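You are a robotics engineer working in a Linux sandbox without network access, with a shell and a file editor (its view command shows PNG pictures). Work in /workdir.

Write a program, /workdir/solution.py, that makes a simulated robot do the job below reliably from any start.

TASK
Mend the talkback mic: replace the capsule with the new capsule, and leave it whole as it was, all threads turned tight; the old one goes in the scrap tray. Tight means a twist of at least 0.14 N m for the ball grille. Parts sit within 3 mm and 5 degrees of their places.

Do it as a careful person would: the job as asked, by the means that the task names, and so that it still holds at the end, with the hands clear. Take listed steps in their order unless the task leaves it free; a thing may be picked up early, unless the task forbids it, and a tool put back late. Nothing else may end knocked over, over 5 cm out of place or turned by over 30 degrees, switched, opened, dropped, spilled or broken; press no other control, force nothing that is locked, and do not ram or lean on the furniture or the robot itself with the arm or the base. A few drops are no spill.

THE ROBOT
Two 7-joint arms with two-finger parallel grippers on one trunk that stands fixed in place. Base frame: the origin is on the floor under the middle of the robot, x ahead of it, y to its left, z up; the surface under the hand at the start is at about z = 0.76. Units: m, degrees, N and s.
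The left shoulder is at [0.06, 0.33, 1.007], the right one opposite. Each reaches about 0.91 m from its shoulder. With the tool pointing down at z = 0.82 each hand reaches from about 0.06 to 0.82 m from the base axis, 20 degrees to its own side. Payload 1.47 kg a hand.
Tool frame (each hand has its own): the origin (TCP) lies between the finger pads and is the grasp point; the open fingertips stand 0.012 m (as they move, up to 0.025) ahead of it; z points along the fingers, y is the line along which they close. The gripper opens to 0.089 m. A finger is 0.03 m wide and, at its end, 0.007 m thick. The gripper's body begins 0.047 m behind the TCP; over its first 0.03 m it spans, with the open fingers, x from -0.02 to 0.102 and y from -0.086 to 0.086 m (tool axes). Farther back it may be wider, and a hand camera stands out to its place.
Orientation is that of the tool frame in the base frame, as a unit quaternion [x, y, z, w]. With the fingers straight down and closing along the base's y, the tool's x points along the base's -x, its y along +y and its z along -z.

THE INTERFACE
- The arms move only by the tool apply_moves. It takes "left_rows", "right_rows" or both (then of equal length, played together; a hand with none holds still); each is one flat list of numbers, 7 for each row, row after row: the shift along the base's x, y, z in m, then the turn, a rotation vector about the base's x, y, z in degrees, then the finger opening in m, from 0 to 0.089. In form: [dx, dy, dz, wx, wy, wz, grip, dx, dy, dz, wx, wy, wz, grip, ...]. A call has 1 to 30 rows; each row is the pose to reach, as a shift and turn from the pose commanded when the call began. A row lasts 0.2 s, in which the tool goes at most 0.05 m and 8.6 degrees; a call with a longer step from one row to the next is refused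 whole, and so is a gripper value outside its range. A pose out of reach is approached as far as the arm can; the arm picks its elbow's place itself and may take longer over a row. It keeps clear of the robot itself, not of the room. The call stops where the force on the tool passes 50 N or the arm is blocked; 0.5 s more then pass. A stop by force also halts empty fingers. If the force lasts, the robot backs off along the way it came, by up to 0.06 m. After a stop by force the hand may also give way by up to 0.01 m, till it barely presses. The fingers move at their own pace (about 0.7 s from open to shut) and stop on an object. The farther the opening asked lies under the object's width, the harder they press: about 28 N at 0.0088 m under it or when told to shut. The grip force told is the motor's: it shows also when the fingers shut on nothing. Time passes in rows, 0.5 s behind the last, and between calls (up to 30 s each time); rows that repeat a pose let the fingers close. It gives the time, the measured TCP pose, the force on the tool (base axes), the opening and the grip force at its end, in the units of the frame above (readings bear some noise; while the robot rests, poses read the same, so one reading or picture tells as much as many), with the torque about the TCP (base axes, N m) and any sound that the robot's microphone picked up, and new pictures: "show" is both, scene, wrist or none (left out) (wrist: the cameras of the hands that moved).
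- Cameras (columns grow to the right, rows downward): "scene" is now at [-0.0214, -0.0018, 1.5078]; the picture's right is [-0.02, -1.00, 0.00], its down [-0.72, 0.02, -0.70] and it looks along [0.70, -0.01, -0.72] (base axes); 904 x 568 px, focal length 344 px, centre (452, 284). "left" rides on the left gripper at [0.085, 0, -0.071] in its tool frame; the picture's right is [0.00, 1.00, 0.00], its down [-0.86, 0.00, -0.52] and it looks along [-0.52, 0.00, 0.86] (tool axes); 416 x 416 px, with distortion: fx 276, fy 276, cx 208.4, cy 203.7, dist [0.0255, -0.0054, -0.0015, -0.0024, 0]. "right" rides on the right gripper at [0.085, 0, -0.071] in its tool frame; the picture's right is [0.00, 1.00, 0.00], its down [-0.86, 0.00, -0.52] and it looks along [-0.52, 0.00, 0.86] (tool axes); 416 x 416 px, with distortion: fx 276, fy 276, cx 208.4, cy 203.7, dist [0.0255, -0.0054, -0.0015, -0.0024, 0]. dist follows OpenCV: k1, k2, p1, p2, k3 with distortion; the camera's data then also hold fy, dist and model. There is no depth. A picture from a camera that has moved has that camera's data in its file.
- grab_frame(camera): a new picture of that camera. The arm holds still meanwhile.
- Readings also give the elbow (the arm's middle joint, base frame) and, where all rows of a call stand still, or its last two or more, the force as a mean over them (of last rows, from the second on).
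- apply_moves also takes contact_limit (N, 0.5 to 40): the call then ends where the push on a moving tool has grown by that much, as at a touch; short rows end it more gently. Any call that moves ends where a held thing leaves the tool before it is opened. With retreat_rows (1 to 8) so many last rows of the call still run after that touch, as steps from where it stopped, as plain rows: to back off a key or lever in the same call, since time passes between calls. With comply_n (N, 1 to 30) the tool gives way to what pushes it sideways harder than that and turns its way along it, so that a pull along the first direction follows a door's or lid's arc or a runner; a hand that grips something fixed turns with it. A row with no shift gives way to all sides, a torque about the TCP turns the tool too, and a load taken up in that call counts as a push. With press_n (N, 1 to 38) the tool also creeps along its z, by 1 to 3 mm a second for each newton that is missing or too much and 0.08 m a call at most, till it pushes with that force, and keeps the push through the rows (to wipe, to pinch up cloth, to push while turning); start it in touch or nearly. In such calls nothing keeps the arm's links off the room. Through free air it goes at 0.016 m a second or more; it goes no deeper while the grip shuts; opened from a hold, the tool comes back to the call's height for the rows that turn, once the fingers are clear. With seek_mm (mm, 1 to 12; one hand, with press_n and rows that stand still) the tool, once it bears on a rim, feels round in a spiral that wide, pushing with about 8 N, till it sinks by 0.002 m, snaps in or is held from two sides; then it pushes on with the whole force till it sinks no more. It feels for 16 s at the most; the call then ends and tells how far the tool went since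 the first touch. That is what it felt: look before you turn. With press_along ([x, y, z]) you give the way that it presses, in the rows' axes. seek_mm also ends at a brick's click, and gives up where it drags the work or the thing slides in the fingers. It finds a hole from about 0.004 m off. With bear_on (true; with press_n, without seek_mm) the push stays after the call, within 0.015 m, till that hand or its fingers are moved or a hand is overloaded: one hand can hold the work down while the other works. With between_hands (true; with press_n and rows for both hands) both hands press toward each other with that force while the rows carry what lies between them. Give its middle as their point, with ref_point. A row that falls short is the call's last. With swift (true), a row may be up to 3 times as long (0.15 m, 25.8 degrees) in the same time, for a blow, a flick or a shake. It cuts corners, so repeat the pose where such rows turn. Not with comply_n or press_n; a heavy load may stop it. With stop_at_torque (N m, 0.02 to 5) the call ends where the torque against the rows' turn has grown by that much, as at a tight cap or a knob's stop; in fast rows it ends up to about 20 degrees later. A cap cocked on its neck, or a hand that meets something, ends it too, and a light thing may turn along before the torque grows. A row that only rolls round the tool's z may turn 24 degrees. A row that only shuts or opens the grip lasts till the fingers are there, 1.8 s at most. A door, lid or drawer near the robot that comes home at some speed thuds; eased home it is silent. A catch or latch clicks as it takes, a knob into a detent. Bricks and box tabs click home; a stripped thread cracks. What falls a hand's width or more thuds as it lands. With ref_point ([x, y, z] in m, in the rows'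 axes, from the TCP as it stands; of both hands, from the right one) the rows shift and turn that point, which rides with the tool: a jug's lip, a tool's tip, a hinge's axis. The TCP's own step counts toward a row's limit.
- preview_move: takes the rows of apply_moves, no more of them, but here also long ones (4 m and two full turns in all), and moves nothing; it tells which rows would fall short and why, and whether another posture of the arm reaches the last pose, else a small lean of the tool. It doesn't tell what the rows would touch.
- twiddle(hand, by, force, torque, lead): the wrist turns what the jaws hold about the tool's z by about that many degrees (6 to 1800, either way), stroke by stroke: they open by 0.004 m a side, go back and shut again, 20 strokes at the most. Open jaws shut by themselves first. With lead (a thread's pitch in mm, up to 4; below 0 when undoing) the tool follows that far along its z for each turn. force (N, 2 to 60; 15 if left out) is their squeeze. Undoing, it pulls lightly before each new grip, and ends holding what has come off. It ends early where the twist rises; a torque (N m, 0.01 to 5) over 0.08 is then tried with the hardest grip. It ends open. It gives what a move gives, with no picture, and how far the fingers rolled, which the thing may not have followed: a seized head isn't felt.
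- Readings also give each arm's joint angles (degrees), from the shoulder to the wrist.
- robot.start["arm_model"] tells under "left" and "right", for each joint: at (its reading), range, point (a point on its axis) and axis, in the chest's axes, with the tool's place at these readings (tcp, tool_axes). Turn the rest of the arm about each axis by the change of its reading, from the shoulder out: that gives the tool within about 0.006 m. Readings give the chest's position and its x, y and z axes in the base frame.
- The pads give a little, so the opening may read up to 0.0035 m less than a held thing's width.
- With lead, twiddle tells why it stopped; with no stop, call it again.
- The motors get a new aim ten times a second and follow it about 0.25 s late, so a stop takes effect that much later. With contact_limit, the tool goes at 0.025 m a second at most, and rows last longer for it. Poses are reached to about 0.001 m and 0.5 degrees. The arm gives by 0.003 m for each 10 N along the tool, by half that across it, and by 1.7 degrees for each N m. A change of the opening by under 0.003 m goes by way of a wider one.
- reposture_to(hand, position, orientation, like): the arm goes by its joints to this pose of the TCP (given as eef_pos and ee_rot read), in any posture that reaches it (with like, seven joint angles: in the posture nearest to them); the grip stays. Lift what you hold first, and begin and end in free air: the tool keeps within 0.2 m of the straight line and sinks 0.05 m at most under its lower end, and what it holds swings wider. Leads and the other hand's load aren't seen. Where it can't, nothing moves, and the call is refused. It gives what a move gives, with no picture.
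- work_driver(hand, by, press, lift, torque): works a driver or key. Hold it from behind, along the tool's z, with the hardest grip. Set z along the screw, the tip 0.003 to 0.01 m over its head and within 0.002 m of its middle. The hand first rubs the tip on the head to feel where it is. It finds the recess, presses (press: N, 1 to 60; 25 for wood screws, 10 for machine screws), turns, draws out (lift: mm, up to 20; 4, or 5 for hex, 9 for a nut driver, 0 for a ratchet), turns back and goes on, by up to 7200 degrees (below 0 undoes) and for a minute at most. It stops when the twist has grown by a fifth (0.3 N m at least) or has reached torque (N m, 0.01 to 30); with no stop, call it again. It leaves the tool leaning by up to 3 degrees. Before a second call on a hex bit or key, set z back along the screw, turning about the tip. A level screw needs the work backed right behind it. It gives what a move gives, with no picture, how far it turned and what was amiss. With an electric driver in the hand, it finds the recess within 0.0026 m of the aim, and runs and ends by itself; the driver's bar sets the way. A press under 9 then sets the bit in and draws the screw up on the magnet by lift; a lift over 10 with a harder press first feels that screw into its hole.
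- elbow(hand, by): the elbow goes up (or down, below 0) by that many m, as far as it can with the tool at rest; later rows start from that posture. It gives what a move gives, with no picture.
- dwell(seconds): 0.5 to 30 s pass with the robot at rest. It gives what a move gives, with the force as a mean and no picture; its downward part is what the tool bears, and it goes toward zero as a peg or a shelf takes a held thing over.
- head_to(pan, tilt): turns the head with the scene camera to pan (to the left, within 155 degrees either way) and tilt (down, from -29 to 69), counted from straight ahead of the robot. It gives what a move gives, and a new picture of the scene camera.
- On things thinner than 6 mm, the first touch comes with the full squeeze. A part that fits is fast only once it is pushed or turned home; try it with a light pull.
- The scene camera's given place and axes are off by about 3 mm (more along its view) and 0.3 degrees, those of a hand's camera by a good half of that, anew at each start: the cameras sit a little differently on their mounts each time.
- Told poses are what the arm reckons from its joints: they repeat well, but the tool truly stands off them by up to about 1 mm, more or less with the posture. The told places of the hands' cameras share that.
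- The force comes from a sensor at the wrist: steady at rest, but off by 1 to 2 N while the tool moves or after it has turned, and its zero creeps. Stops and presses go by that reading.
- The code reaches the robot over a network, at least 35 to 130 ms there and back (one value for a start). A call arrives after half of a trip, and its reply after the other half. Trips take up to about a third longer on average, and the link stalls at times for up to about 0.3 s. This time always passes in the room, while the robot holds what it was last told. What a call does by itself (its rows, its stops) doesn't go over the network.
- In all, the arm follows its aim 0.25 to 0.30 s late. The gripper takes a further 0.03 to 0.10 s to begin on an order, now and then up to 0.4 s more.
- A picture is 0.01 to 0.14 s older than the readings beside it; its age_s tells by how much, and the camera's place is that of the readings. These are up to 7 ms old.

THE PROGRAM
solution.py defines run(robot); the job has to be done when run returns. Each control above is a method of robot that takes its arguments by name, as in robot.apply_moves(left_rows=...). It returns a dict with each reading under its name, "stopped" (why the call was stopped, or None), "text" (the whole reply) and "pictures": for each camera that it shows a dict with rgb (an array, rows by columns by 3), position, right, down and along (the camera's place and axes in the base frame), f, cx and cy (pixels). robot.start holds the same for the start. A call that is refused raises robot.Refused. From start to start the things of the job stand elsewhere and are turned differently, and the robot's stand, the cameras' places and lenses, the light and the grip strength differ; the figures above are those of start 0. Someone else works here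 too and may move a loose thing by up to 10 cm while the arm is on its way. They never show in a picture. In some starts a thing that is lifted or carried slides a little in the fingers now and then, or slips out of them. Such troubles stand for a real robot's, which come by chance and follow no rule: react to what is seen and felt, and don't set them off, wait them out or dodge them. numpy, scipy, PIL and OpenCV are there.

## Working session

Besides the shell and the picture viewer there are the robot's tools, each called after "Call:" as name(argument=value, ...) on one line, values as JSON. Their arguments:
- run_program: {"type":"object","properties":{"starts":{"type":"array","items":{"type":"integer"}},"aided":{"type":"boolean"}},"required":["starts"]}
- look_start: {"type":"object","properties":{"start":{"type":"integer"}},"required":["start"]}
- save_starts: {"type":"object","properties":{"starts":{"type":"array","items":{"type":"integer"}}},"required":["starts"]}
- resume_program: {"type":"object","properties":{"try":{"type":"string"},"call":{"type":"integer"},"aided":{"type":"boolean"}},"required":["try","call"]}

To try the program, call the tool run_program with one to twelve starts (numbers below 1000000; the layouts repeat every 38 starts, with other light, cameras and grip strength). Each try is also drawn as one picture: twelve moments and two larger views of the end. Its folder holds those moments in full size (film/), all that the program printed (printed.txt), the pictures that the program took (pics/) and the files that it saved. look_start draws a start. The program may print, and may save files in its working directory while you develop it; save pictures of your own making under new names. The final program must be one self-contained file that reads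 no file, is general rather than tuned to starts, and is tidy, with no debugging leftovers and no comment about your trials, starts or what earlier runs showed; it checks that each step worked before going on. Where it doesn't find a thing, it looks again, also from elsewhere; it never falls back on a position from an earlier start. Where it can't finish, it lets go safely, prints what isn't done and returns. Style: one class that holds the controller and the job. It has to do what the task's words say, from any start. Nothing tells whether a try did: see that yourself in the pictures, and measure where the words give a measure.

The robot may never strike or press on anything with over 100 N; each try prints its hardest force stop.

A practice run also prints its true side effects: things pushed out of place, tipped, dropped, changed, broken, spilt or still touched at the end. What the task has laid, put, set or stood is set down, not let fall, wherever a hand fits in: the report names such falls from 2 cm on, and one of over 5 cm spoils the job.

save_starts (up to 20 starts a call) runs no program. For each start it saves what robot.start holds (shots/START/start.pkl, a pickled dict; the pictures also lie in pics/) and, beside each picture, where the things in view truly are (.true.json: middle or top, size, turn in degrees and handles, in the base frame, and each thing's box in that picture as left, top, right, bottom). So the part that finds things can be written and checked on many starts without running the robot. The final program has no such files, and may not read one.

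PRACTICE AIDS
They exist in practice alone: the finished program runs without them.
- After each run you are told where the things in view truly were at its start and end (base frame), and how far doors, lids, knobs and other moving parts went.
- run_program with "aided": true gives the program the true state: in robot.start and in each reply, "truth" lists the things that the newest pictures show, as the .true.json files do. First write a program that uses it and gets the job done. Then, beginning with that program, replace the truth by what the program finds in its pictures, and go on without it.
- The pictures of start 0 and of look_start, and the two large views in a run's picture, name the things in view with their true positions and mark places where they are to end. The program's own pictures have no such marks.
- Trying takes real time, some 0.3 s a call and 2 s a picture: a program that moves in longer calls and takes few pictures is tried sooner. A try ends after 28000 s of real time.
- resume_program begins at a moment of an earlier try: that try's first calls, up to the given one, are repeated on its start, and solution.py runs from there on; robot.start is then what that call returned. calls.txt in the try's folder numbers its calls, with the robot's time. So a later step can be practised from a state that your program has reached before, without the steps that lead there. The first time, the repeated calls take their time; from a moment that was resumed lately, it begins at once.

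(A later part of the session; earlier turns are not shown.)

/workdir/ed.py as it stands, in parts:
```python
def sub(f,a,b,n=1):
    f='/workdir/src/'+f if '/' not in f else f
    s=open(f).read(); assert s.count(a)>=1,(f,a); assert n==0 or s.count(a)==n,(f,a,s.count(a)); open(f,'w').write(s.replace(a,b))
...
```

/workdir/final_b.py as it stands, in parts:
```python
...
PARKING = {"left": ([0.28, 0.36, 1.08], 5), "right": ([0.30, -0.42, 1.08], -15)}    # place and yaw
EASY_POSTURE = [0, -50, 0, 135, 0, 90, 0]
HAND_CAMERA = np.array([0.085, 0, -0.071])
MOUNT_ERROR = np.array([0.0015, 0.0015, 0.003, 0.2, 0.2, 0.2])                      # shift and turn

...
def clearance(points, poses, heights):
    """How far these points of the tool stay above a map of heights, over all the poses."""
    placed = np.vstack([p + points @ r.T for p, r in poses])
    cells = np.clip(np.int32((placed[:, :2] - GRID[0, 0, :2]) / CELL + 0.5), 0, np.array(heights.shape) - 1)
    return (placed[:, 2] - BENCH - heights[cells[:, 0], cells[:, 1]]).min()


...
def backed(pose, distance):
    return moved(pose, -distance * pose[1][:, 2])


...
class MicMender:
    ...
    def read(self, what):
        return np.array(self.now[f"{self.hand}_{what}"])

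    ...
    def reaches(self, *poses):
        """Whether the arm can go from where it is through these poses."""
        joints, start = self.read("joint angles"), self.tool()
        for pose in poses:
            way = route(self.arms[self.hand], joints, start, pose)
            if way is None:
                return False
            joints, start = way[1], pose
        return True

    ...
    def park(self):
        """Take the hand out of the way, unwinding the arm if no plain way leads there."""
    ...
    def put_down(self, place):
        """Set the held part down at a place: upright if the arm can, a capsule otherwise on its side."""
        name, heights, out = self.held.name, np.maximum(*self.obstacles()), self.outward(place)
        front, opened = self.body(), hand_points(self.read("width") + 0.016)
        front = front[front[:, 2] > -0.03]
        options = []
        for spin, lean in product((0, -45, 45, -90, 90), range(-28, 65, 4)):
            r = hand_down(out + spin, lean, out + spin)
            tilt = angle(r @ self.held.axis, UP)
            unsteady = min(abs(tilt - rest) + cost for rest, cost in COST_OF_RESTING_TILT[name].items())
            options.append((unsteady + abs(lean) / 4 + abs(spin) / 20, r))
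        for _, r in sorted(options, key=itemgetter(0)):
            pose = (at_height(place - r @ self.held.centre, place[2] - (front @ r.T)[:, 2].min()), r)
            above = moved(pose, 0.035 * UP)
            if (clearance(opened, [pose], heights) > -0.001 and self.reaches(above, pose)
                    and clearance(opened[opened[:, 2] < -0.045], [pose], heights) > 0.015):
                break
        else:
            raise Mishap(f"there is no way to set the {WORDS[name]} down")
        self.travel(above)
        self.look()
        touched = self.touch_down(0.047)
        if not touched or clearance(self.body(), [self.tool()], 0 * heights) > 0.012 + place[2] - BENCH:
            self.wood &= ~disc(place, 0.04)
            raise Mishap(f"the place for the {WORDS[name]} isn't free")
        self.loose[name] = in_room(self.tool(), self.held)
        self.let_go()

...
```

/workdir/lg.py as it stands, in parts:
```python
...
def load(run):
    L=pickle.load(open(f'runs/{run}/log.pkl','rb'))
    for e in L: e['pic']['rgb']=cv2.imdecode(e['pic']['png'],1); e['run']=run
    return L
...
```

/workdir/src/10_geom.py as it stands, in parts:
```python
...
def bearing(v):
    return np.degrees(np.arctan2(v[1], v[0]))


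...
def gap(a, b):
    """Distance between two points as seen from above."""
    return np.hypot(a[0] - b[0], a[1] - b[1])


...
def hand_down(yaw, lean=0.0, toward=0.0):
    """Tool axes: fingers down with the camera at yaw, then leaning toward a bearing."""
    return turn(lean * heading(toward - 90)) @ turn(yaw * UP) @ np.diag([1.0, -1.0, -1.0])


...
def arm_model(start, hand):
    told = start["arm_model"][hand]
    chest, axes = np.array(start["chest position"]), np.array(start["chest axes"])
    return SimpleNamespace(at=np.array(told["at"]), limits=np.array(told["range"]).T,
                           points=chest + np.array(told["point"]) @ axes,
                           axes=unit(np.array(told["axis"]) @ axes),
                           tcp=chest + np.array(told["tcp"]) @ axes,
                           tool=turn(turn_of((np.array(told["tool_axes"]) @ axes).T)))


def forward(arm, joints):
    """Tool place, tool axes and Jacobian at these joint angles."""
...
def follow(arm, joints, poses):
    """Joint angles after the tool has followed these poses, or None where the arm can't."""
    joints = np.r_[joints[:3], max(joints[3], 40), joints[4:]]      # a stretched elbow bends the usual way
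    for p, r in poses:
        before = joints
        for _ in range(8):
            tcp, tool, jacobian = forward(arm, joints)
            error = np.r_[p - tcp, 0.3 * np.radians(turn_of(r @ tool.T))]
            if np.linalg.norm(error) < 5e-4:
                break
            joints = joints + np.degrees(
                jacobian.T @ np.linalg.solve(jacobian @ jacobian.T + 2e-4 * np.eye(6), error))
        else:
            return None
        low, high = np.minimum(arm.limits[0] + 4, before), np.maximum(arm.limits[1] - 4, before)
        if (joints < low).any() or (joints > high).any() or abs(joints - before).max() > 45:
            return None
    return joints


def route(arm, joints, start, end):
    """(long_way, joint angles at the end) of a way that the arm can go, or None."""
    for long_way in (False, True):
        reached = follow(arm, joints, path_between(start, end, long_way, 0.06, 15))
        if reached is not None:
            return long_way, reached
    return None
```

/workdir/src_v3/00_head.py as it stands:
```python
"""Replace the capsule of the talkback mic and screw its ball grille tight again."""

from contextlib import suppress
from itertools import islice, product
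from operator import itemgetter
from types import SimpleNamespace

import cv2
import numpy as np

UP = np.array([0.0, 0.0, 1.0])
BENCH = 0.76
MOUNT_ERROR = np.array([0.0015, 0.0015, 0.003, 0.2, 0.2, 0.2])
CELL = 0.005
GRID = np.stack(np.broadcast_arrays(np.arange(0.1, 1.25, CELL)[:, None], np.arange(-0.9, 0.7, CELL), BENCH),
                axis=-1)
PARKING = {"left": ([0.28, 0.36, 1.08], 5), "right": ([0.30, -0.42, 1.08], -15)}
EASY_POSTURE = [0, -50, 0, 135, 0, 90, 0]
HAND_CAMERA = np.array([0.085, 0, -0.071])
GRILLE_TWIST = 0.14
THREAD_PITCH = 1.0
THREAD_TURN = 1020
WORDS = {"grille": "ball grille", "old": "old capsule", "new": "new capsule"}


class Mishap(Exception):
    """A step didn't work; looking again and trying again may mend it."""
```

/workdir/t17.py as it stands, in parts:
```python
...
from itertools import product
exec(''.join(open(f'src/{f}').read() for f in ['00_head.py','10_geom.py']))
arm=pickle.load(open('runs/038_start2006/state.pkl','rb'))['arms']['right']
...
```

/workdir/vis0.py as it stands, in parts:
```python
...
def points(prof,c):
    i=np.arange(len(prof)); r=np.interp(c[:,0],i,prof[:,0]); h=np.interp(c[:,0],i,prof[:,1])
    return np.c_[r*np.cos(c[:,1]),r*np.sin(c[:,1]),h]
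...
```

```bash
cd /workdir && python - <<'E'
from ed import *
sub('10_geom.py','''    joints = np.r_[joints[:3], max(joints[3], 40), joints[4:]]      # a stretched elbow bends the usual way
''','')
sub('10_geom.py','''    return SimpleNamespace(at=np.array(told["at"]), limits=np.array(told["range"]).T,
''','''    limits = np.array(told["range"]).T
    limits[0, 3] = 32           # short of full stretch, from where the elbow may bend the wrong way
    return SimpleNamespace(at=np.array(told["at"]), limits=limits,
''')
sub(C,'''            if (clearance(opened, [pose], heights) > -0.001 and self.reaches(above, pose)
                    and clearance(opened[opened[:, 2] < -0.045], [pose], heights) > 0.015):
                break
        else:
            raise''','''            if (clearance(opened, [pose], heights) > -0.001
                    and clearance(opened[opened[:, 2] < -0.045], [pose], heights) > 0.015
                    and self.reaches(above, pose, backed(pose, 0.055))):
                break
        else:
            self.park()
            raise''')
E
./mk.sh final; diff final_b.py solution.py
cat > t18.py <<'E'
import pickle,numpy as np,re,glob,collections
exec(''.join(open(f'src/{f}').read() for f in ['00_head.py','10_geom.py']))
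s=pickle.load(open('shots/0/start.pkl','rb')); arm=arm_model(s,'right'); print(arm.limits[:,3], arm_model(s,'left').limits[:,3], np.array(s['arm_model']['left']['range'])[3])
# least elbow angle in the steps that have no other pose to choose from
low=collections.defaultdict(list)
for f in glob.glob('runs/0[23]*/log.txt'):
    tag=''
    for l in open(f):
        if '>>' in l: tag=l.split()[-1]
        m=re.search(r"right_rows.*J=(\[.*?\])",l)
        if m and tag in('reach_round_top','take_grille_off','screw_grille_tight','pull_old_capsule'): low[tag].append((eval(m.group(1))[3],f[5:-8]))
for k,v in low.items(): print(k,sorted(v)[:5])
mics=set()
for f in glob.glob('shots/*/pics/*scene*.true.json')+glob.glob('shots/*/*scene*.true.json'):
    import json
    d=json.load(open(f)); d=d if isinstance(d,list) else d.get('things',d)
    for t in d:
        if isinstance(t,dict) and t.get('name')=='ball grille': mics.add(tuple(np.round(t['centre'][:2],2)))
J0=np.array([0,30,0,90,0,60,0.]); p0,r0,_=forward(arm,J0)
for m in sorted(mics):
    p=np.array([*m,0.879+0.065]); w=route(arm,J0,(p0,r0),(p,hand_down(bearing(p-arm.points[0])))); print(m,w and round(w[1][3]),end='; ')
E
python t18.py
```

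```text
1578 solution.py
117c117,119
<     return SimpleNamespace(at=np.array(told["at"]), limits=np.array(told["range"]).T,
---
>     limits = np.array(told["range"]).T
>     limits[0, 3] = 32           # short of full stretch, from where the elbow may bend the wrong way
>     return SimpleNamespace(at=np.array(told["at"]), limits=limits,
1249,1250c1251,1253
<             if (clearance(opened, [pose], heights) > -0.001 and self.reaches(above, pose)
<                     and clearance(opened[opened[:, 2] < -0.045], [pose], heights) > 0.015):
---
>             if (clearance(opened, [pose], heights) > -0.001
>                     and clearance(opened[opened[:, 2] < -0.045], [pose], heights) > 0.015
>                     and self.reaches(above, pose, backed(pose, 0.055))):
1252a1256
>             self.park()
[ 32. 181.] [ 32. 181.] [ -3. 181.]
reach_round_top [(38, '022_start21'), (38, '022_start21'), (38, '022_start35'), (38, '022_start37'), (40, '022_start35')]
(np.float64(0.58), np.float64(-0.23)) 105; (np.float64(0.58), np.float64(-0.18)) 102; (np.float64(0.58), np.float64(-0.13)) 98; (np.float64(0.58), np.float64(-0.08)) 93; (np.float64(0.58), np.float64(-0.03)) 85; (np.float64(0.64), np.float64(-0.18)) 86; (np.float64(0.64), np.float64(-0.13)) 81; (np.float64(0.64), np.float64(-0.08)) 74; (np.float64(0.64), np.float64(-0.03)) 65; (np.float64(0.68), np.float64(-0.23)) 76; (np.float64(0.68), np.float64(-0.18)) 72; (np.float64(0.68), np.float64(-0.13)) 66; (np.float64(0.68), np.float64(-0.08)) 57; (np.float64(0.68), np.float64(-0.03)) 42; (np.float64(0.74), np.float64(-0.18)) None; 
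```

```bash
cd /workdir && cat > t19.py <<'E'
import pickle,numpy as np
exec(''.join(open(f'src/{f}').read() for f in ['00_head.py','10_geom.py']))
s=pickle.load(open('shots/0/start.pkl','rb')); arm=arm_model(s,'right'); arm.limits[0,3]=-3
J0=np.array([0,30,0,90,0,60,0.]); p0,r0,_=forward(arm,J0)
for m in [(0.685,-0.03),(0.735,-0.18),(0.738,-0.178),(0.742,-0.176),(0.75,-0.175),(0.76,-0.17)]:
    o=[]
    for z in (0.944,0.924,0.90,0.879):
        p=np.array([*m,z]); w=route(arm,J0,(p0,r0),(p,hand_down(bearing(p-arm.points[0])))); o.append(w and round(w[1][3]))
    print(m,round(gap(m,arm.points[0]),3),o)
E
python t19.py; for r in 022_start21 022_start35 022_start37; do grep -m1 -A3 '>> reach_round_top' runs/$r/log.txt | cut -c1-260; done
```

```text
(0.685, -0.03) 0.693 [38, 44, 49, 52]
(0.735, -0.18) 0.691 [40, 45, 50, 53]
(0.738, -0.178) 0.695 [35, 42, 47, 51]
(0.742, -0.176) 0.699 [None, 38, 44, 47]
(0.75, -0.175) 0.707 [None, None, 34, 40]
(0.76, -0.17) 0.718 [None, None, None, None]
   >> reach_round_top
#14 apply_moves {'right_rows': 2} t=42.9 p=[0.6852, -0.0309, 0.9432] F=[0.1, -1.4, 2.1] T=[0.2, 0.02, 0.03] w=0.0759 g=0.1 J=[22, 55, 11, 38, -10, 87, 3] 
#15 pic 6 right check_mic new capsule:[0.649, -0.15, 0.775]/-104.0/0 ball grille:[0.685, -0.03, 0.874]/-90.0/0 talkback microphone:[0.685, -0.03, 0.808]/-90.0/0
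   check_mic c=[0.6848, -0.0302, 0.7596] a=[0.0, 0.0, 1.0] s=0.86 e=0.92
   >> reach_round_top
#14 apply_moves {'right_rows': 14} t=46.7 p=[0.7349, -0.1808, 0.9445] F=[2.9, -1.9, -1.3] T=[0.27, 0.44, -0.01] w=0.076 g=0.1 J=[13, 54, -1, 40, 1, 86, 0] 
#15 pic 6 right check_mic new capsule:[0.768, -0.261, 0.775]/-173.0/0 ball grille:[0.735, -0.18, 0.874]/-90.0/0 talkback microphone:[0.735, -0.18, 0.808]/-90.0/0
   check_mic c=[0.7354, -0.1806, 0.7601] a=[0.0, 0.0, 1.0] s=0.86 e=0.93
   >> reach_round_top
#14 apply_moves {'right_rows': 6} t=47.3 p=[0.7356, -0.1776, 0.9444] F=[0.3, 0.1, -0.7] T=[-0.02, 0.02, 0.04] w=0.076 g=0.1 J=[16, 55, -9, 38, 7, 87, -2] 
#15 pic 6 right check_mic new capsule:[0.668, -0.077, 0.775]/-153.0/0 ball grille:[0.735, -0.18, 0.874]/-90.0/0 talkback microphone:[0.735, -0.18, 0.808]/-90.0/0
   check_mic c=[0.7346, -0.1785, 0.7606] a=[0.0, 0.0, 1.0] s=0.86 e=0.92
```

```bash
cd /workdir && cp src_v4/10_geom.py /tmp/g.py && python - <<'E'
from ed import *
sub('10_geom.py','''    limits = np.array(told["range"]).T
    limits[0, 3] = 32           # short of full stretch, from where the elbow may bend the wrong way
    return SimpleNamespace(at=np.array(told["at"]), limits=limits,
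''','''    return SimpleNamespace(at=np.array(told["at"]), limits=np.array(told["range"]).T,
''')
sub('00_head.py','''EASY_POSTURE = [0, -50, 0, 135, 0, 90, 0]
''','''EASY_POSTURE = [0, -50, 0, 135, 0, 90, 0]
LEAST_ELBOW = 30            # from a straighter arm the elbow may bend the wrong way
''')
sub(C,'''        """Whether the arm can go from where it is through these poses."""''','''        """Whether the arm can go from where it is through these poses, short of full stretch."""''')
sub(C,'''            if way is None:
                return False''','''            if way is None or way[1][3] < LEAST_ELBOW:
                return False''')
E
./mk.sh final; cp solution.py final_c.py; diff final_b.py solution.py; awk 'length>110' solution.py | wc -l; python -c "print([(s,s%38) for s in range(2012,2038)])"
```

```text
1577 solution.py
23a24
> LEAST_ELBOW = 30            # from a straighter arm the elbow may bend the wrong way
880c881
<         """Whether the arm can go from where it is through these poses."""
---
>         """Whether the arm can go from where it is through these poses, short of full stretch."""
884c885
<             if way is None:
---
>             if way is None or way[1][3] < LEAST_ELBOW:
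1249,1250c1250,1252
<             if (clearance(opened, [pose], heights) > -0.001 and self.reaches(above, pose)
<                     and clearance(opened[opened[:, 2] < -0.045], [pose], heights) > 0.015):
---
>             if (clearance(opened, [pose], heights) > -0.001
>                     and clearance(opened[opened[:, 2] < -0.045], [pose], heights) > 0.015
>                     and self.reaches(above, pose, backed(pose, 0.055))):
1252a1255
>             self.park()
0
[(2012, 36), (2013, 37), (2014, 0), (2015, 1), (2016, 2), (2017, 3), (2018, 4), (2019, 5), (2020, 6), (2021, 7), (2022, 8), (2023, 9), (2024, 10), (2025, 11), (2026, 12), (2027, 13), (2028, 14), (2029, 15), (2030, 16), (2031, 17), (2032, 18), (2033, 19), (2034, 20), (2035, 21), (2036, 22), (2037, 23)]
```

Call:
run_program(starts=[2012,2013,2014,2015,2016,2017,2018,2019,2020,2021,2022,2023])

```text
start 2012: the program ran to its end; ended at 401 s after 133 calls; force stops 0; side effects: none; picture: runs/041_start2012/film.png
truly, at the start (base frame, m): new capsule middle [0.5, -0.105, 0.775], turned -116.0 degrees; ball grille middle [0.585, -0.23, 0.874], turned -90.0 degrees; scrap tray top [0.575, -0.005, 0.764], turned -88.0 degrees; scrap tray middle [0.575, -0.005, 0.772], turned -88.0 degrees; capsule holder middle [0.575, -0.115, 0.766], turned -90.0 degrees; talkback microphone middle [0.585, -0.23, 0.808], turned -90.0 degrees; pliers middle [0.624, 0.225, 0.768], turned -62.0 degrees; tool drawer middle [0.43, -0.015, 0.623], slid to 0.0 (shut 0.0, open 0.32)
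truly, at the end (base frame, m): new capsule middle [0.585, -0.231, 0.863], turned -143.0 degrees; ball grille middle [0.585, -0.231, 0.874], turned -91.0 degrees; capsule middle [0.573, -0.005, 0.779], turned -68.0 degrees; scrap tray top [0.575, -0.005, 0.764], turned -88.0 degrees
truly, parts that move: tool drawer slides from 0 (shut) to 320 (open) mm: 0 at the start, 0 to 0 on the way, 0 at the end; left spring contact slides from 0 (shut) to 5 (open) mm: -0 at the start, -0 to -0 on the way, -0 at the end; heat knob turns from 0 (shut) to 270 (open) degrees: 0 at the start, 0 to 0 on the way, 0 at the end; soldering station switch turns from -12 (shut) to 12 (open) degrees: -12 at the start, -12 to -12 on the way, -12 at the end; lead drawer slides from 0 (shut) to 320 (open) mm: 0 at the start, 0 to 0 on the way, 0 at the end
The ball grille is tightened with 0.22 N m.
The mic is mended.

start 2013: the program ran to its end; ended at 414 s after 135 calls; force stops 0; side effects: none; picture: runs/041_start2013/film.png
truly, at the start (base frame, m): new capsule middle [0.668, -0.077, 0.775], turned -153.0 degrees; ball grille middle [0.735, -0.18, 0.874], turned -90.0 degrees; scrap tray top [0.725, 0.045, 0.764], turned -88.0 degrees; scrap tray middle [0.725, 0.045, 0.772], turned -88.0 degrees; capsule holder middle [0.725, -0.065, 0.766], turned -90.0 degrees; tool drawer middle [0.58, 0.035, 0.623], slid to 0.0 (shut 0.0, open 0.32)
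truly, at the end (base frame, m): new capsule middle [0.735, -0.18, 0.863], turned 179.0 degrees; ball grille middle [0.735, -0.18, 0.874], turned -97.0 degrees; capsule middle [0.727, 0.047, 0.779], turned -73.0 degrees; scrap tray top [0.725, 0.045, 0.764], turned -88.0 degrees
truly, parts that move: tool drawer slides from 0 (shut) to 320 (open) mm: 0 at the start, 0 to 0 on the way, 0 at the end; heat knob turns from 0 (shut) to 270 (open) degrees: 0 at the start, 0 to 0 on the way, 0 at the end; soldering station switch turns from -12 (shut) to 12 (open) degrees: -12 at the start, -12 to -12 on the way, -12 at the end; left spring contact slides from 0 (shut) to 5 (open) mm: -0 at the start, -0 to -0 on the way, -0 at the end; lead drawer slides from 0 (shut) to 320 (open) mm: 0 at the start, 0 to 0 on the way, 0 at the end
The ball grille is tightened with 0.26 N m.
The mic is mended.

start 2014: the program ran to its end; ended at 402 s after 136 calls; force stops 0; side effects: none; picture: runs/041_start2014/film.png
truly, at the start (base frame, m): new capsule middle [0.743, -0.11, 0.775], turned -22.0 degrees; ball grille middle [0.635, -0.13, 0.874], turned -90.0 degrees; scrap tray top [0.625, 0.095, 0.764], turned -88.0 degrees; scrap tray middle [0.625, 0.095, 0.772], turned -88.0 degrees; talkback microphone middle [0.635, -0.13, 0.808], turned -90.0 degrees; capsule holder middle [0.625, -0.015, 0.766], turned -90.0 degrees; pliers middle [0.674, 0.325, 0.768], turned -62.0 degrees; tool drawer middle [0.48, 0.085, 0.623], slid to 0.0 (shut 0.0, open 0.32); open pedal shell middle [0.79, 0.145, 0.778], turned -114.0 degrees
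truly, at the end (base frame, m): ball grille middle [0.635, -0.13, 0.874], turned -84.0 degrees; capsule middle [0.626, 0.095, 0.779], turned -65.0 degrees; scrap tray top [0.625, 0.095, 0.764], turned -88.0 degrees
truly, parts that move: tool drawer slides from 0 (shut) to 320 (open) mm: 0 at the start, 0 to 0 on the way, 0 at the end; left spring contact slides from 0 (shut) to 5 (open) mm: -0 at the start, -0 to -0 on the way, -0 at the end; heat knob turns from 0 (shut) to 270 (open) degrees: 0 at the start, 0 to 0 on the way, 0 at the end; soldering station switch turns from -12 (shut) to 12 (open) degrees: -12 at the start, -12 to -12 on the way, -12 at the end
The ball grille is tightened with 0.24 N m.
The mic is mended.

start 2015: the program ran to its end; ended at 377 s after 136 calls; force stops 0; side effects: none; picture: runs/041_start2015/film.png
truly, at the start (base frame, m): new capsule middle [0.602, 0.083, 0.778], turned -104.0 degrees; ball grille middle [0.585, -0.03, 0.874], turned -90.0 degrees; scrap tray top [0.575, 0.195, 0.764], turned -88.0 degrees; scrap tray middle [0.575, 0.195, 0.772], turned -88.0 degrees; talkback microphone middle [0.585, -0.03, 0.808], turned -90.0 degrees; capsule holder middle [0.602, 0.083, 0.766], turned -104.0 degrees
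truly, at the end (base frame, m): new capsule middle [0.585, -0.03, 0.863], turned -111.0 degrees; ball grille middle [0.585, -0.03, 0.874], turned 100.0 degrees; capsule middle [0.577, 0.197, 0.779], turned -74.0 degrees; scrap tray top [0.575, 0.195, 0.764], turned -88.0 degrees
truly, parts that move: left spring contact slides from 0 (shut) to 5 (open) mm: -0 at the start, -0 to -0 on the way, -0 at the end; heat knob turns from 0 (shut) to 270 (open) degrees: 0 at the start, 0 to 0 on the way, 0 at the end; soldering station switch turns from -12 (shut) to 12 (open) degrees: -12 at the start, -12 to -12 on the way, -12 at the end; tool drawer slides from 0 (shut) to 320 (open) mm: 0 at the start, 0 to 0 on the way, 0 at the end
The ball grille is tightened with 0.23 N m.
The mic is mended.

start 2016: the program ran to its end; ended at 396 s after 134 calls; force stops 0; side effects: none; picture: runs/041_start2016/film.png
truly, at the start (base frame, m): new capsule middle [0.77, -0.01, 0.775], turned 111.0 degrees; ball grille middle [0.685, -0.18, 0.874], turned -90.0 degrees; scrap tray top [0.675, 0.045, 0.764], turned -88.0 degrees; scrap tray middle [0.675, 0.045, 0.772], turned -88.0 degrees; capsule holder middle [0.675, -0.065, 0.766], turned -90.0 degrees; talkback microphone middle [0.685, -0.18, 0.808], turned -90.0 degrees; pliers middle [0.724, 0.275, 0.768], turned -62.0 degrees; tool drawer middle [0.53, 0.035, 0.623], slid to 0.0 (shut 0.0, open 0.32)
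truly, at the end (base frame, m): new capsule middle [0.685, -0.181, 0.863], turned 97.0 degrees; ball grille middle [0.685, -0.181, 0.874], turned -83.0 degrees; capsule middle [0.677, 0.046, 0.779], turned -72.0 degrees; scrap tray top [0.675, 0.045, 0.764], turned -88.0 degrees
truly, parts that move: tool drawer slides from 0 (shut) to 320 (open) mm: 0 at the start, 0 to 0 on the way, 0 at the end; left spring contact slides from 0 (shut) to 5 (open) mm: -0 at the start, -0 to -0 on the way, -0 at the end; heat knob turns from 0 (shut) to 270 (open) degrees: 0 at the start, 0 to 0 on the way, 0 at the end; soldering station switch turns from -12 (shut) to 12 (open) degrees: -12 at the start, -12 to -12 on the way, -12 at the end; lead drawer slides from 0 (shut) to 320 (open) mm: 0 at the start, 0 to 0 on the way, 0 at the end
The ball grille is tightened with 0.23 N m.
The mic is mended.

start 2017: the program ran to its end; ended at 377 s after 135 calls; force stops 0; side effects: none; picture: runs/041_start2017/film.png
truly, at the start (base frame, m): new capsule middle [0.696, -0.123, 0.775], turned 35.0 degrees; ball grille middle [0.585, -0.08, 0.874], turned -90.0 degrees; scrap tray top [0.575, 0.145, 0.764], turned -88.0 degrees; talkback microphone middle [0.585, -0.08, 0.808], turned -90.0 degrees; scrap tray middle [0.575, 0.145, 0.772], turned -88.0 degrees; capsule holder middle [0.575, 0.035, 0.766], turned -90.0 degrees
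truly, at the end (base frame, m): new capsule middle [0.585, -0.08, 0.863], turned 42.0 degrees; ball grille middle [0.585, -0.08, 0.874], turned 99.0 degrees; capsule middle [0.573, 0.145, 0.779], turned -73.0 degrees; scrap tray top [0.576, 0.145, 0.764], turned -88.0 degrees
truly, parts that move: heat knob turns from 0 (shut) to 270 (open) degrees: 0 at the start, 0 to 0 on the way, 0 at the end; left spring contact slides from 0 (shut) to 5 (open) mm: -0 at the start, -0 to -0 on the way, -0 at the end; right spring contact slides from 0 (shut) to 5 (open) mm: -0 at the start, -0 to -0 on the way, -0 at the end; tool drawer slides from 0 (shut) to 320 (open) mm: 0 at the start, 0 to 0 on the way, 0 at the end; soldering station switch turns from -12 (shut) to 12 (open) degrees: -12 at the start, -12 to -12 on the way, -12 at the end
The ball grille is tightened with 0.23 N m.
The mic is mended.

start 2018: the program ran to its end; ended at 385 s after 135 calls; force stops 0; side effects: none; picture: runs/041_start2018/film.png
truly, at the start (base frame, m): new capsule middle [0.69, 0.026, 0.775], turned -38.0 degrees; ball grille middle [0.635, -0.08, 0.874], turned -90.0 degrees; scrap tray top [0.625, 0.145, 0.764], turned -88.0 degrees; talkback microphone middle [0.635, -0.08, 0.808], turned -90.0 degrees; scrap tray middle [0.625, 0.145, 0.772], turned -88.0 degrees; capsule holder middle [0.625, 0.035, 0.766], turned -90.0 degrees
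truly, at the end (base frame, m): new capsule middle [0.635, -0.08, 0.863], turned -47.0 degrees; ball grille middle [0.635, -0.08, 0.874], turned -80.0 degrees; capsule middle [0.629, 0.147, 0.779], turned -73.0 degrees; scrap tray top [0.625, 0.145, 0.764], turned -88.0 degrees
truly, parts that move: left spring contact slides from 0 (shut) to 5 (open) mm: -0 at the start, -0 to -0 on the way, -0 at the end; heat knob turns from 0 (shut) to 270 (open) degrees: 0 at the start, 0 to 0 on the way, 0 at the end; soldering station switch turns from -12 (shut) to 12 (open) degrees: -12 at the start, -12 to -12 on the way, -12 at the end; tool drawer slides from 0 (shut) to 320 (open) mm: 0 at the start, 0 to 0 on the way, 0 at the end
The ball grille is tightened with 0.22 N m.
The mic is mended.

start 2019: the program ran to its end; ended at 403 s after 132 calls; force stops 0; side effects: none; picture: runs/041_start2019/film.png
truly, at the start (base frame, m): new capsule middle [0.761, -0.113, 0.775], turned 155.0 degrees; ball grille middle [0.635, -0.13, 0.874], turned -90.0 degrees; scrap tray top [0.625, 0.095, 0.764], turned -88.0 degrees; scrap tray middle [0.625, 0.095, 0.772], turned -88.0 degrees; capsule holder middle [0.625, -0.015, 0.766], turned -90.0 degrees; pliers middle [0.674, 0.326, 0.768], turned -62.0 degrees; talkback microphone middle [0.635, -0.13, 0.808], turned -90.0 degrees; tool drawer middle [0.48, 0.085, 0.623], slid to 0.0 (shut 0.0, open 0.32)
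truly, at the end (base frame, m): ball grille middle [0.635, -0.13, 0.874], turned -75.0 degrees; capsule middle [0.624, 0.095, 0.779], turned -72.0 degrees; scrap tray top [0.625, 0.095, 0.764], turned -88.0 degrees
truly, parts that move: tool drawer slides from 0 (shut) to 320 (open) mm: 0 at the start, 0 to 0 on the way, 0 at the end; left spring contact slides from 0 (shut) to 5 (open) mm: -0 at the start, -0 to -0 on the way, -0 at the end; heat knob turns from 0 (shut) to 270 (open) degrees: 0 at the start, 0 to 0 on the way, 0 at the end; soldering station switch turns from -12 (shut) to 12 (open) degrees: -12 at the start, -12 to -12 on the way, -12 at the end; right spring contact slides from 0 (shut) to 5 (open) mm: -0 at the start, -0 to -0 on the way, -0 at the end
The ball grille is tightened with 0.22 N m.
The mic is mended.

start 2020: the program ran to its end; ended at 391 s after 135 calls; force stops 0; side effects: none; picture: runs/041_start2020/film.png
truly, at the start (base frame, m): new capsule middle [0.698, 0.065, 0.775], turned -127.0 degrees; ball grille middle [0.585, -0.03, 0.874], turned -90.0 degrees; scrap tray top [0.575, 0.195, 0.764], turned -88.0 degrees; scrap tray middle [0.575, 0.195, 0.772], turned -88.0 degrees; capsule holder middle [0.575, 0.085, 0.766], turned -90.0 degrees; talkback microphone middle [0.585, -0.03, 0.808], turned -90.0 degrees; pliers middle [0.624, 0.425, 0.768], turned -62.0 degrees; tool drawer middle [0.43, 0.185, 0.623], slid to 0.0 (shut 0.0, open 0.32); open pedal shell middle [0.74, 0.245, 0.778], turned -114.0 degrees; pedal circuit board middle [0.765, 0.1, 0.77], turned -86.0 degrees
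truly, at the end (base frame, m): new capsule middle [0.585, -0.031, 0.863], turned -123.0 degrees; ball grille middle [0.585, -0.031, 0.874], turned -92.0 degrees; capsule middle [0.578, 0.196, 0.779], turned -76.0 degrees; scrap tray top [0.575, 0.195, 0.764], turned -88.0 degrees
truly, parts that move: tool drawer slides from 0 (shut) to 320 (open) mm: 0 at the start, 0 to 0 on the way, 0 at the end; left spring contact slides from 0 (shut) to 5 (open) mm: -0 at the start, -0 to -0 on the way, -0 at the end; heat knob turns from 0 (shut) to 270 (open) degrees: 0 at the start, 0 to 0 on the way, 0 at the end; soldering station switch turns from -12 (shut) to 12 (open) degrees: -12 at the start, -12 to -12 on the way, -12 at the end; lead drawer slides from 0 (shut) to 320 (open) mm: 0 at the start, 0 to 0 on the way, 0 at the end
The ball grille is tightened with 0.25 N m.
The mic is mended.

start 2021: the program ran to its end; ended at 403 s after 137 calls; force stops 0; side effects: none; picture: runs/041_start2021/film.png
truly, at the start (base frame, m): new capsule middle [0.551, -0.058, 0.775], turned -74.0 degrees; ball grille middle [0.635, -0.13, 0.874], turned -90.0 degrees; scrap tray top [0.625, 0.095, 0.764], turned -88.0 degrees; talkback microphone middle [0.635, -0.13, 0.808], turned -90.0 degrees; scrap tray middle [0.625, 0.095, 0.772], turned -88.0 degrees; capsule holder middle [0.625, -0.015, 0.766], turned -90.0 degrees
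truly, at the end (base frame, m): new capsule middle [0.636, -0.13, 0.863], turned -86.0 degrees; ball grille middle [0.636, -0.13, 0.874], turned -82.0 degrees; capsule middle [0.623, 0.094, 0.779], turned -73.0 degrees; scrap tray top [0.626, 0.095, 0.764], turned -88.0 degrees
truly, parts that move: left spring contact slides from 0 (shut) to 5 (open) mm: -0 at the start, -0 to -0 on the way, -0 at the end; heat knob turns from 0 (shut) to 270 (open) degrees: 0 at the start, 0 to 0 on the way, 0 at the end; soldering station switch turns from -12 (shut) to 12 (open) degrees: -12 at the start, -12 to -12 on the way, -12 at the end; right spring contact slides from 0 (shut) to 5 (open) mm: -0 at the start, -0 to -0 on the way, -0 at the end; tool drawer slides from 0 (shut) to 320 (open) mm: 0 at the start, 0 to 0 on the way, 0 at the end
The ball grille is tightened with 0.24 N m.
The mic is mended.

start 2022: the program ran to its end; ended at 388 s after 133 calls; force stops 0; side effects: none; picture: runs/041_start2022/film.png
truly, at the start (base frame, m): new capsule middle [0.571, -0.319, 0.775], turned 138.0 degrees; ball grille middle [0.635, -0.18, 0.874], turned -90.0 degrees; scrap tray top [0.625, 0.045, 0.764], turned -88.0 degrees; scrap tray middle [0.625, 0.045, 0.772], turned -88.0 degrees; capsule holder middle [0.625, -0.065, 0.766], turned -90.0 degrees; talkback microphone middle [0.635, -0.18, 0.808], turned -90.0 degrees; tool drawer middle [0.48, 0.035, 0.623], slid to 0.0 (shut 0.0, open 0.32)
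truly, at the end (base frame, m): ball grille middle [0.635, -0.18, 0.874], turned 89.0 degrees; capsule middle [0.622, 0.044, 0.779], turned -70.0 degrees; scrap tray top [0.625, 0.045, 0.764], turned -88.0 degrees
truly, parts that move: tool drawer slides from 0 (shut) to 320 (open) mm: 0 at the start, 0 to 0 on the way, 0 at the end; left spring contact slides from 0 (shut) to 5 (open) mm: -0 at the start, -0 to -0 on the way, -0 at the end; heat knob turns from 0 (shut) to 270 (open) degrees: 0 at the start, 0 to 0 on the way, 0 at the end; soldering station switch turns from -12 (shut) to 12 (open) degrees: -12 at the start, -12 to -12 on the way, -12 at the end; lead drawer slides from 0 (shut) to 320 (open) mm: 0 at the start, 0 to 0 on the way, 0 at the end
The ball grille is tightened with 0.23 N m.
The mic is mended.

start 2023: the program ran to its end; ended at 408 s after 135 calls; force stops 0; side effects: none; picture: runs/041_start2023/film.png
truly, at the start (base frame, m): new capsule middle [0.788, 0.086, 0.775], turned -174.0 degrees; ball grille middle [0.685, -0.08, 0.874], turned -90.0 degrees; scrap tray top [0.675, 0.145, 0.764], turned -88.0 degrees; talkback microphone middle [0.685, -0.08, 0.808], turned -90.0 degrees
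truly, at the end (base frame, m): ball grille middle [0.685, -0.08, 0.874], turned -86.0 degrees; capsule middle [0.656, 0.134, 0.777], turned -67.0 degrees; scrap tray top [0.675, 0.145, 0.764], turned -88.0 degrees
truly, parts that move: left spring contact slides from 0 (shut) to 5 (open) mm: -0 at the start, -0 to -0 on the way, -0 at the end; heat knob turns from 0 (shut) to 270 (open) degrees: 0 at the start, 0 to 0 on the way, 0 at the end; soldering station switch turns from -12 (shut) to 12 (open) degrees: -12 at the start, -12 to -12 on the way, -12 at the end; tool drawer slides from 0 (shut) to 320 (open) mm: 0 at the start, 0 to 0 on the way, 0 at the end
The ball grille is tightened with 0.24 N m.
The mic is mended.
```

```bash
cd /workdir && cat > chk.py <<'E'
import sys,glob,cv2,numpy as np,os
rows=[]
for run in sys.argv[1:]:
    f=[x for x in sorted(glob.glob(f'runs/{run}/pics/*_right.png'))]
    ims=[]
    for k in (-12,-7,-2,-1):
        im=cv2.imread(f[k])[20:300,68:348]; im=cv2.resize(np.clip(im*1.2,0,255).astype(np.uint8),(195,195),interpolation=cv2.INTER_AREA)
        cv2.putText(im,run[9:]+' '+os.path.basename(f[k])[:3],(3,14),0,0.45,(0,255,255),1); ims.append(im)
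    rows.append(np.hstack(ims))
if len(rows)%2: rows.append(rows[0]*0)
cv2.imwrite('v/a.png',np.vstack([np.hstack(rows[i:i+2]) for i in range(0,len(rows),2)]))
E
python chk.py 041_start2014 041_start2019 041_start2022 041_start2023 037_start2007 037_start2011 031_start1007 031_start1008
```

```text
(no output)
```

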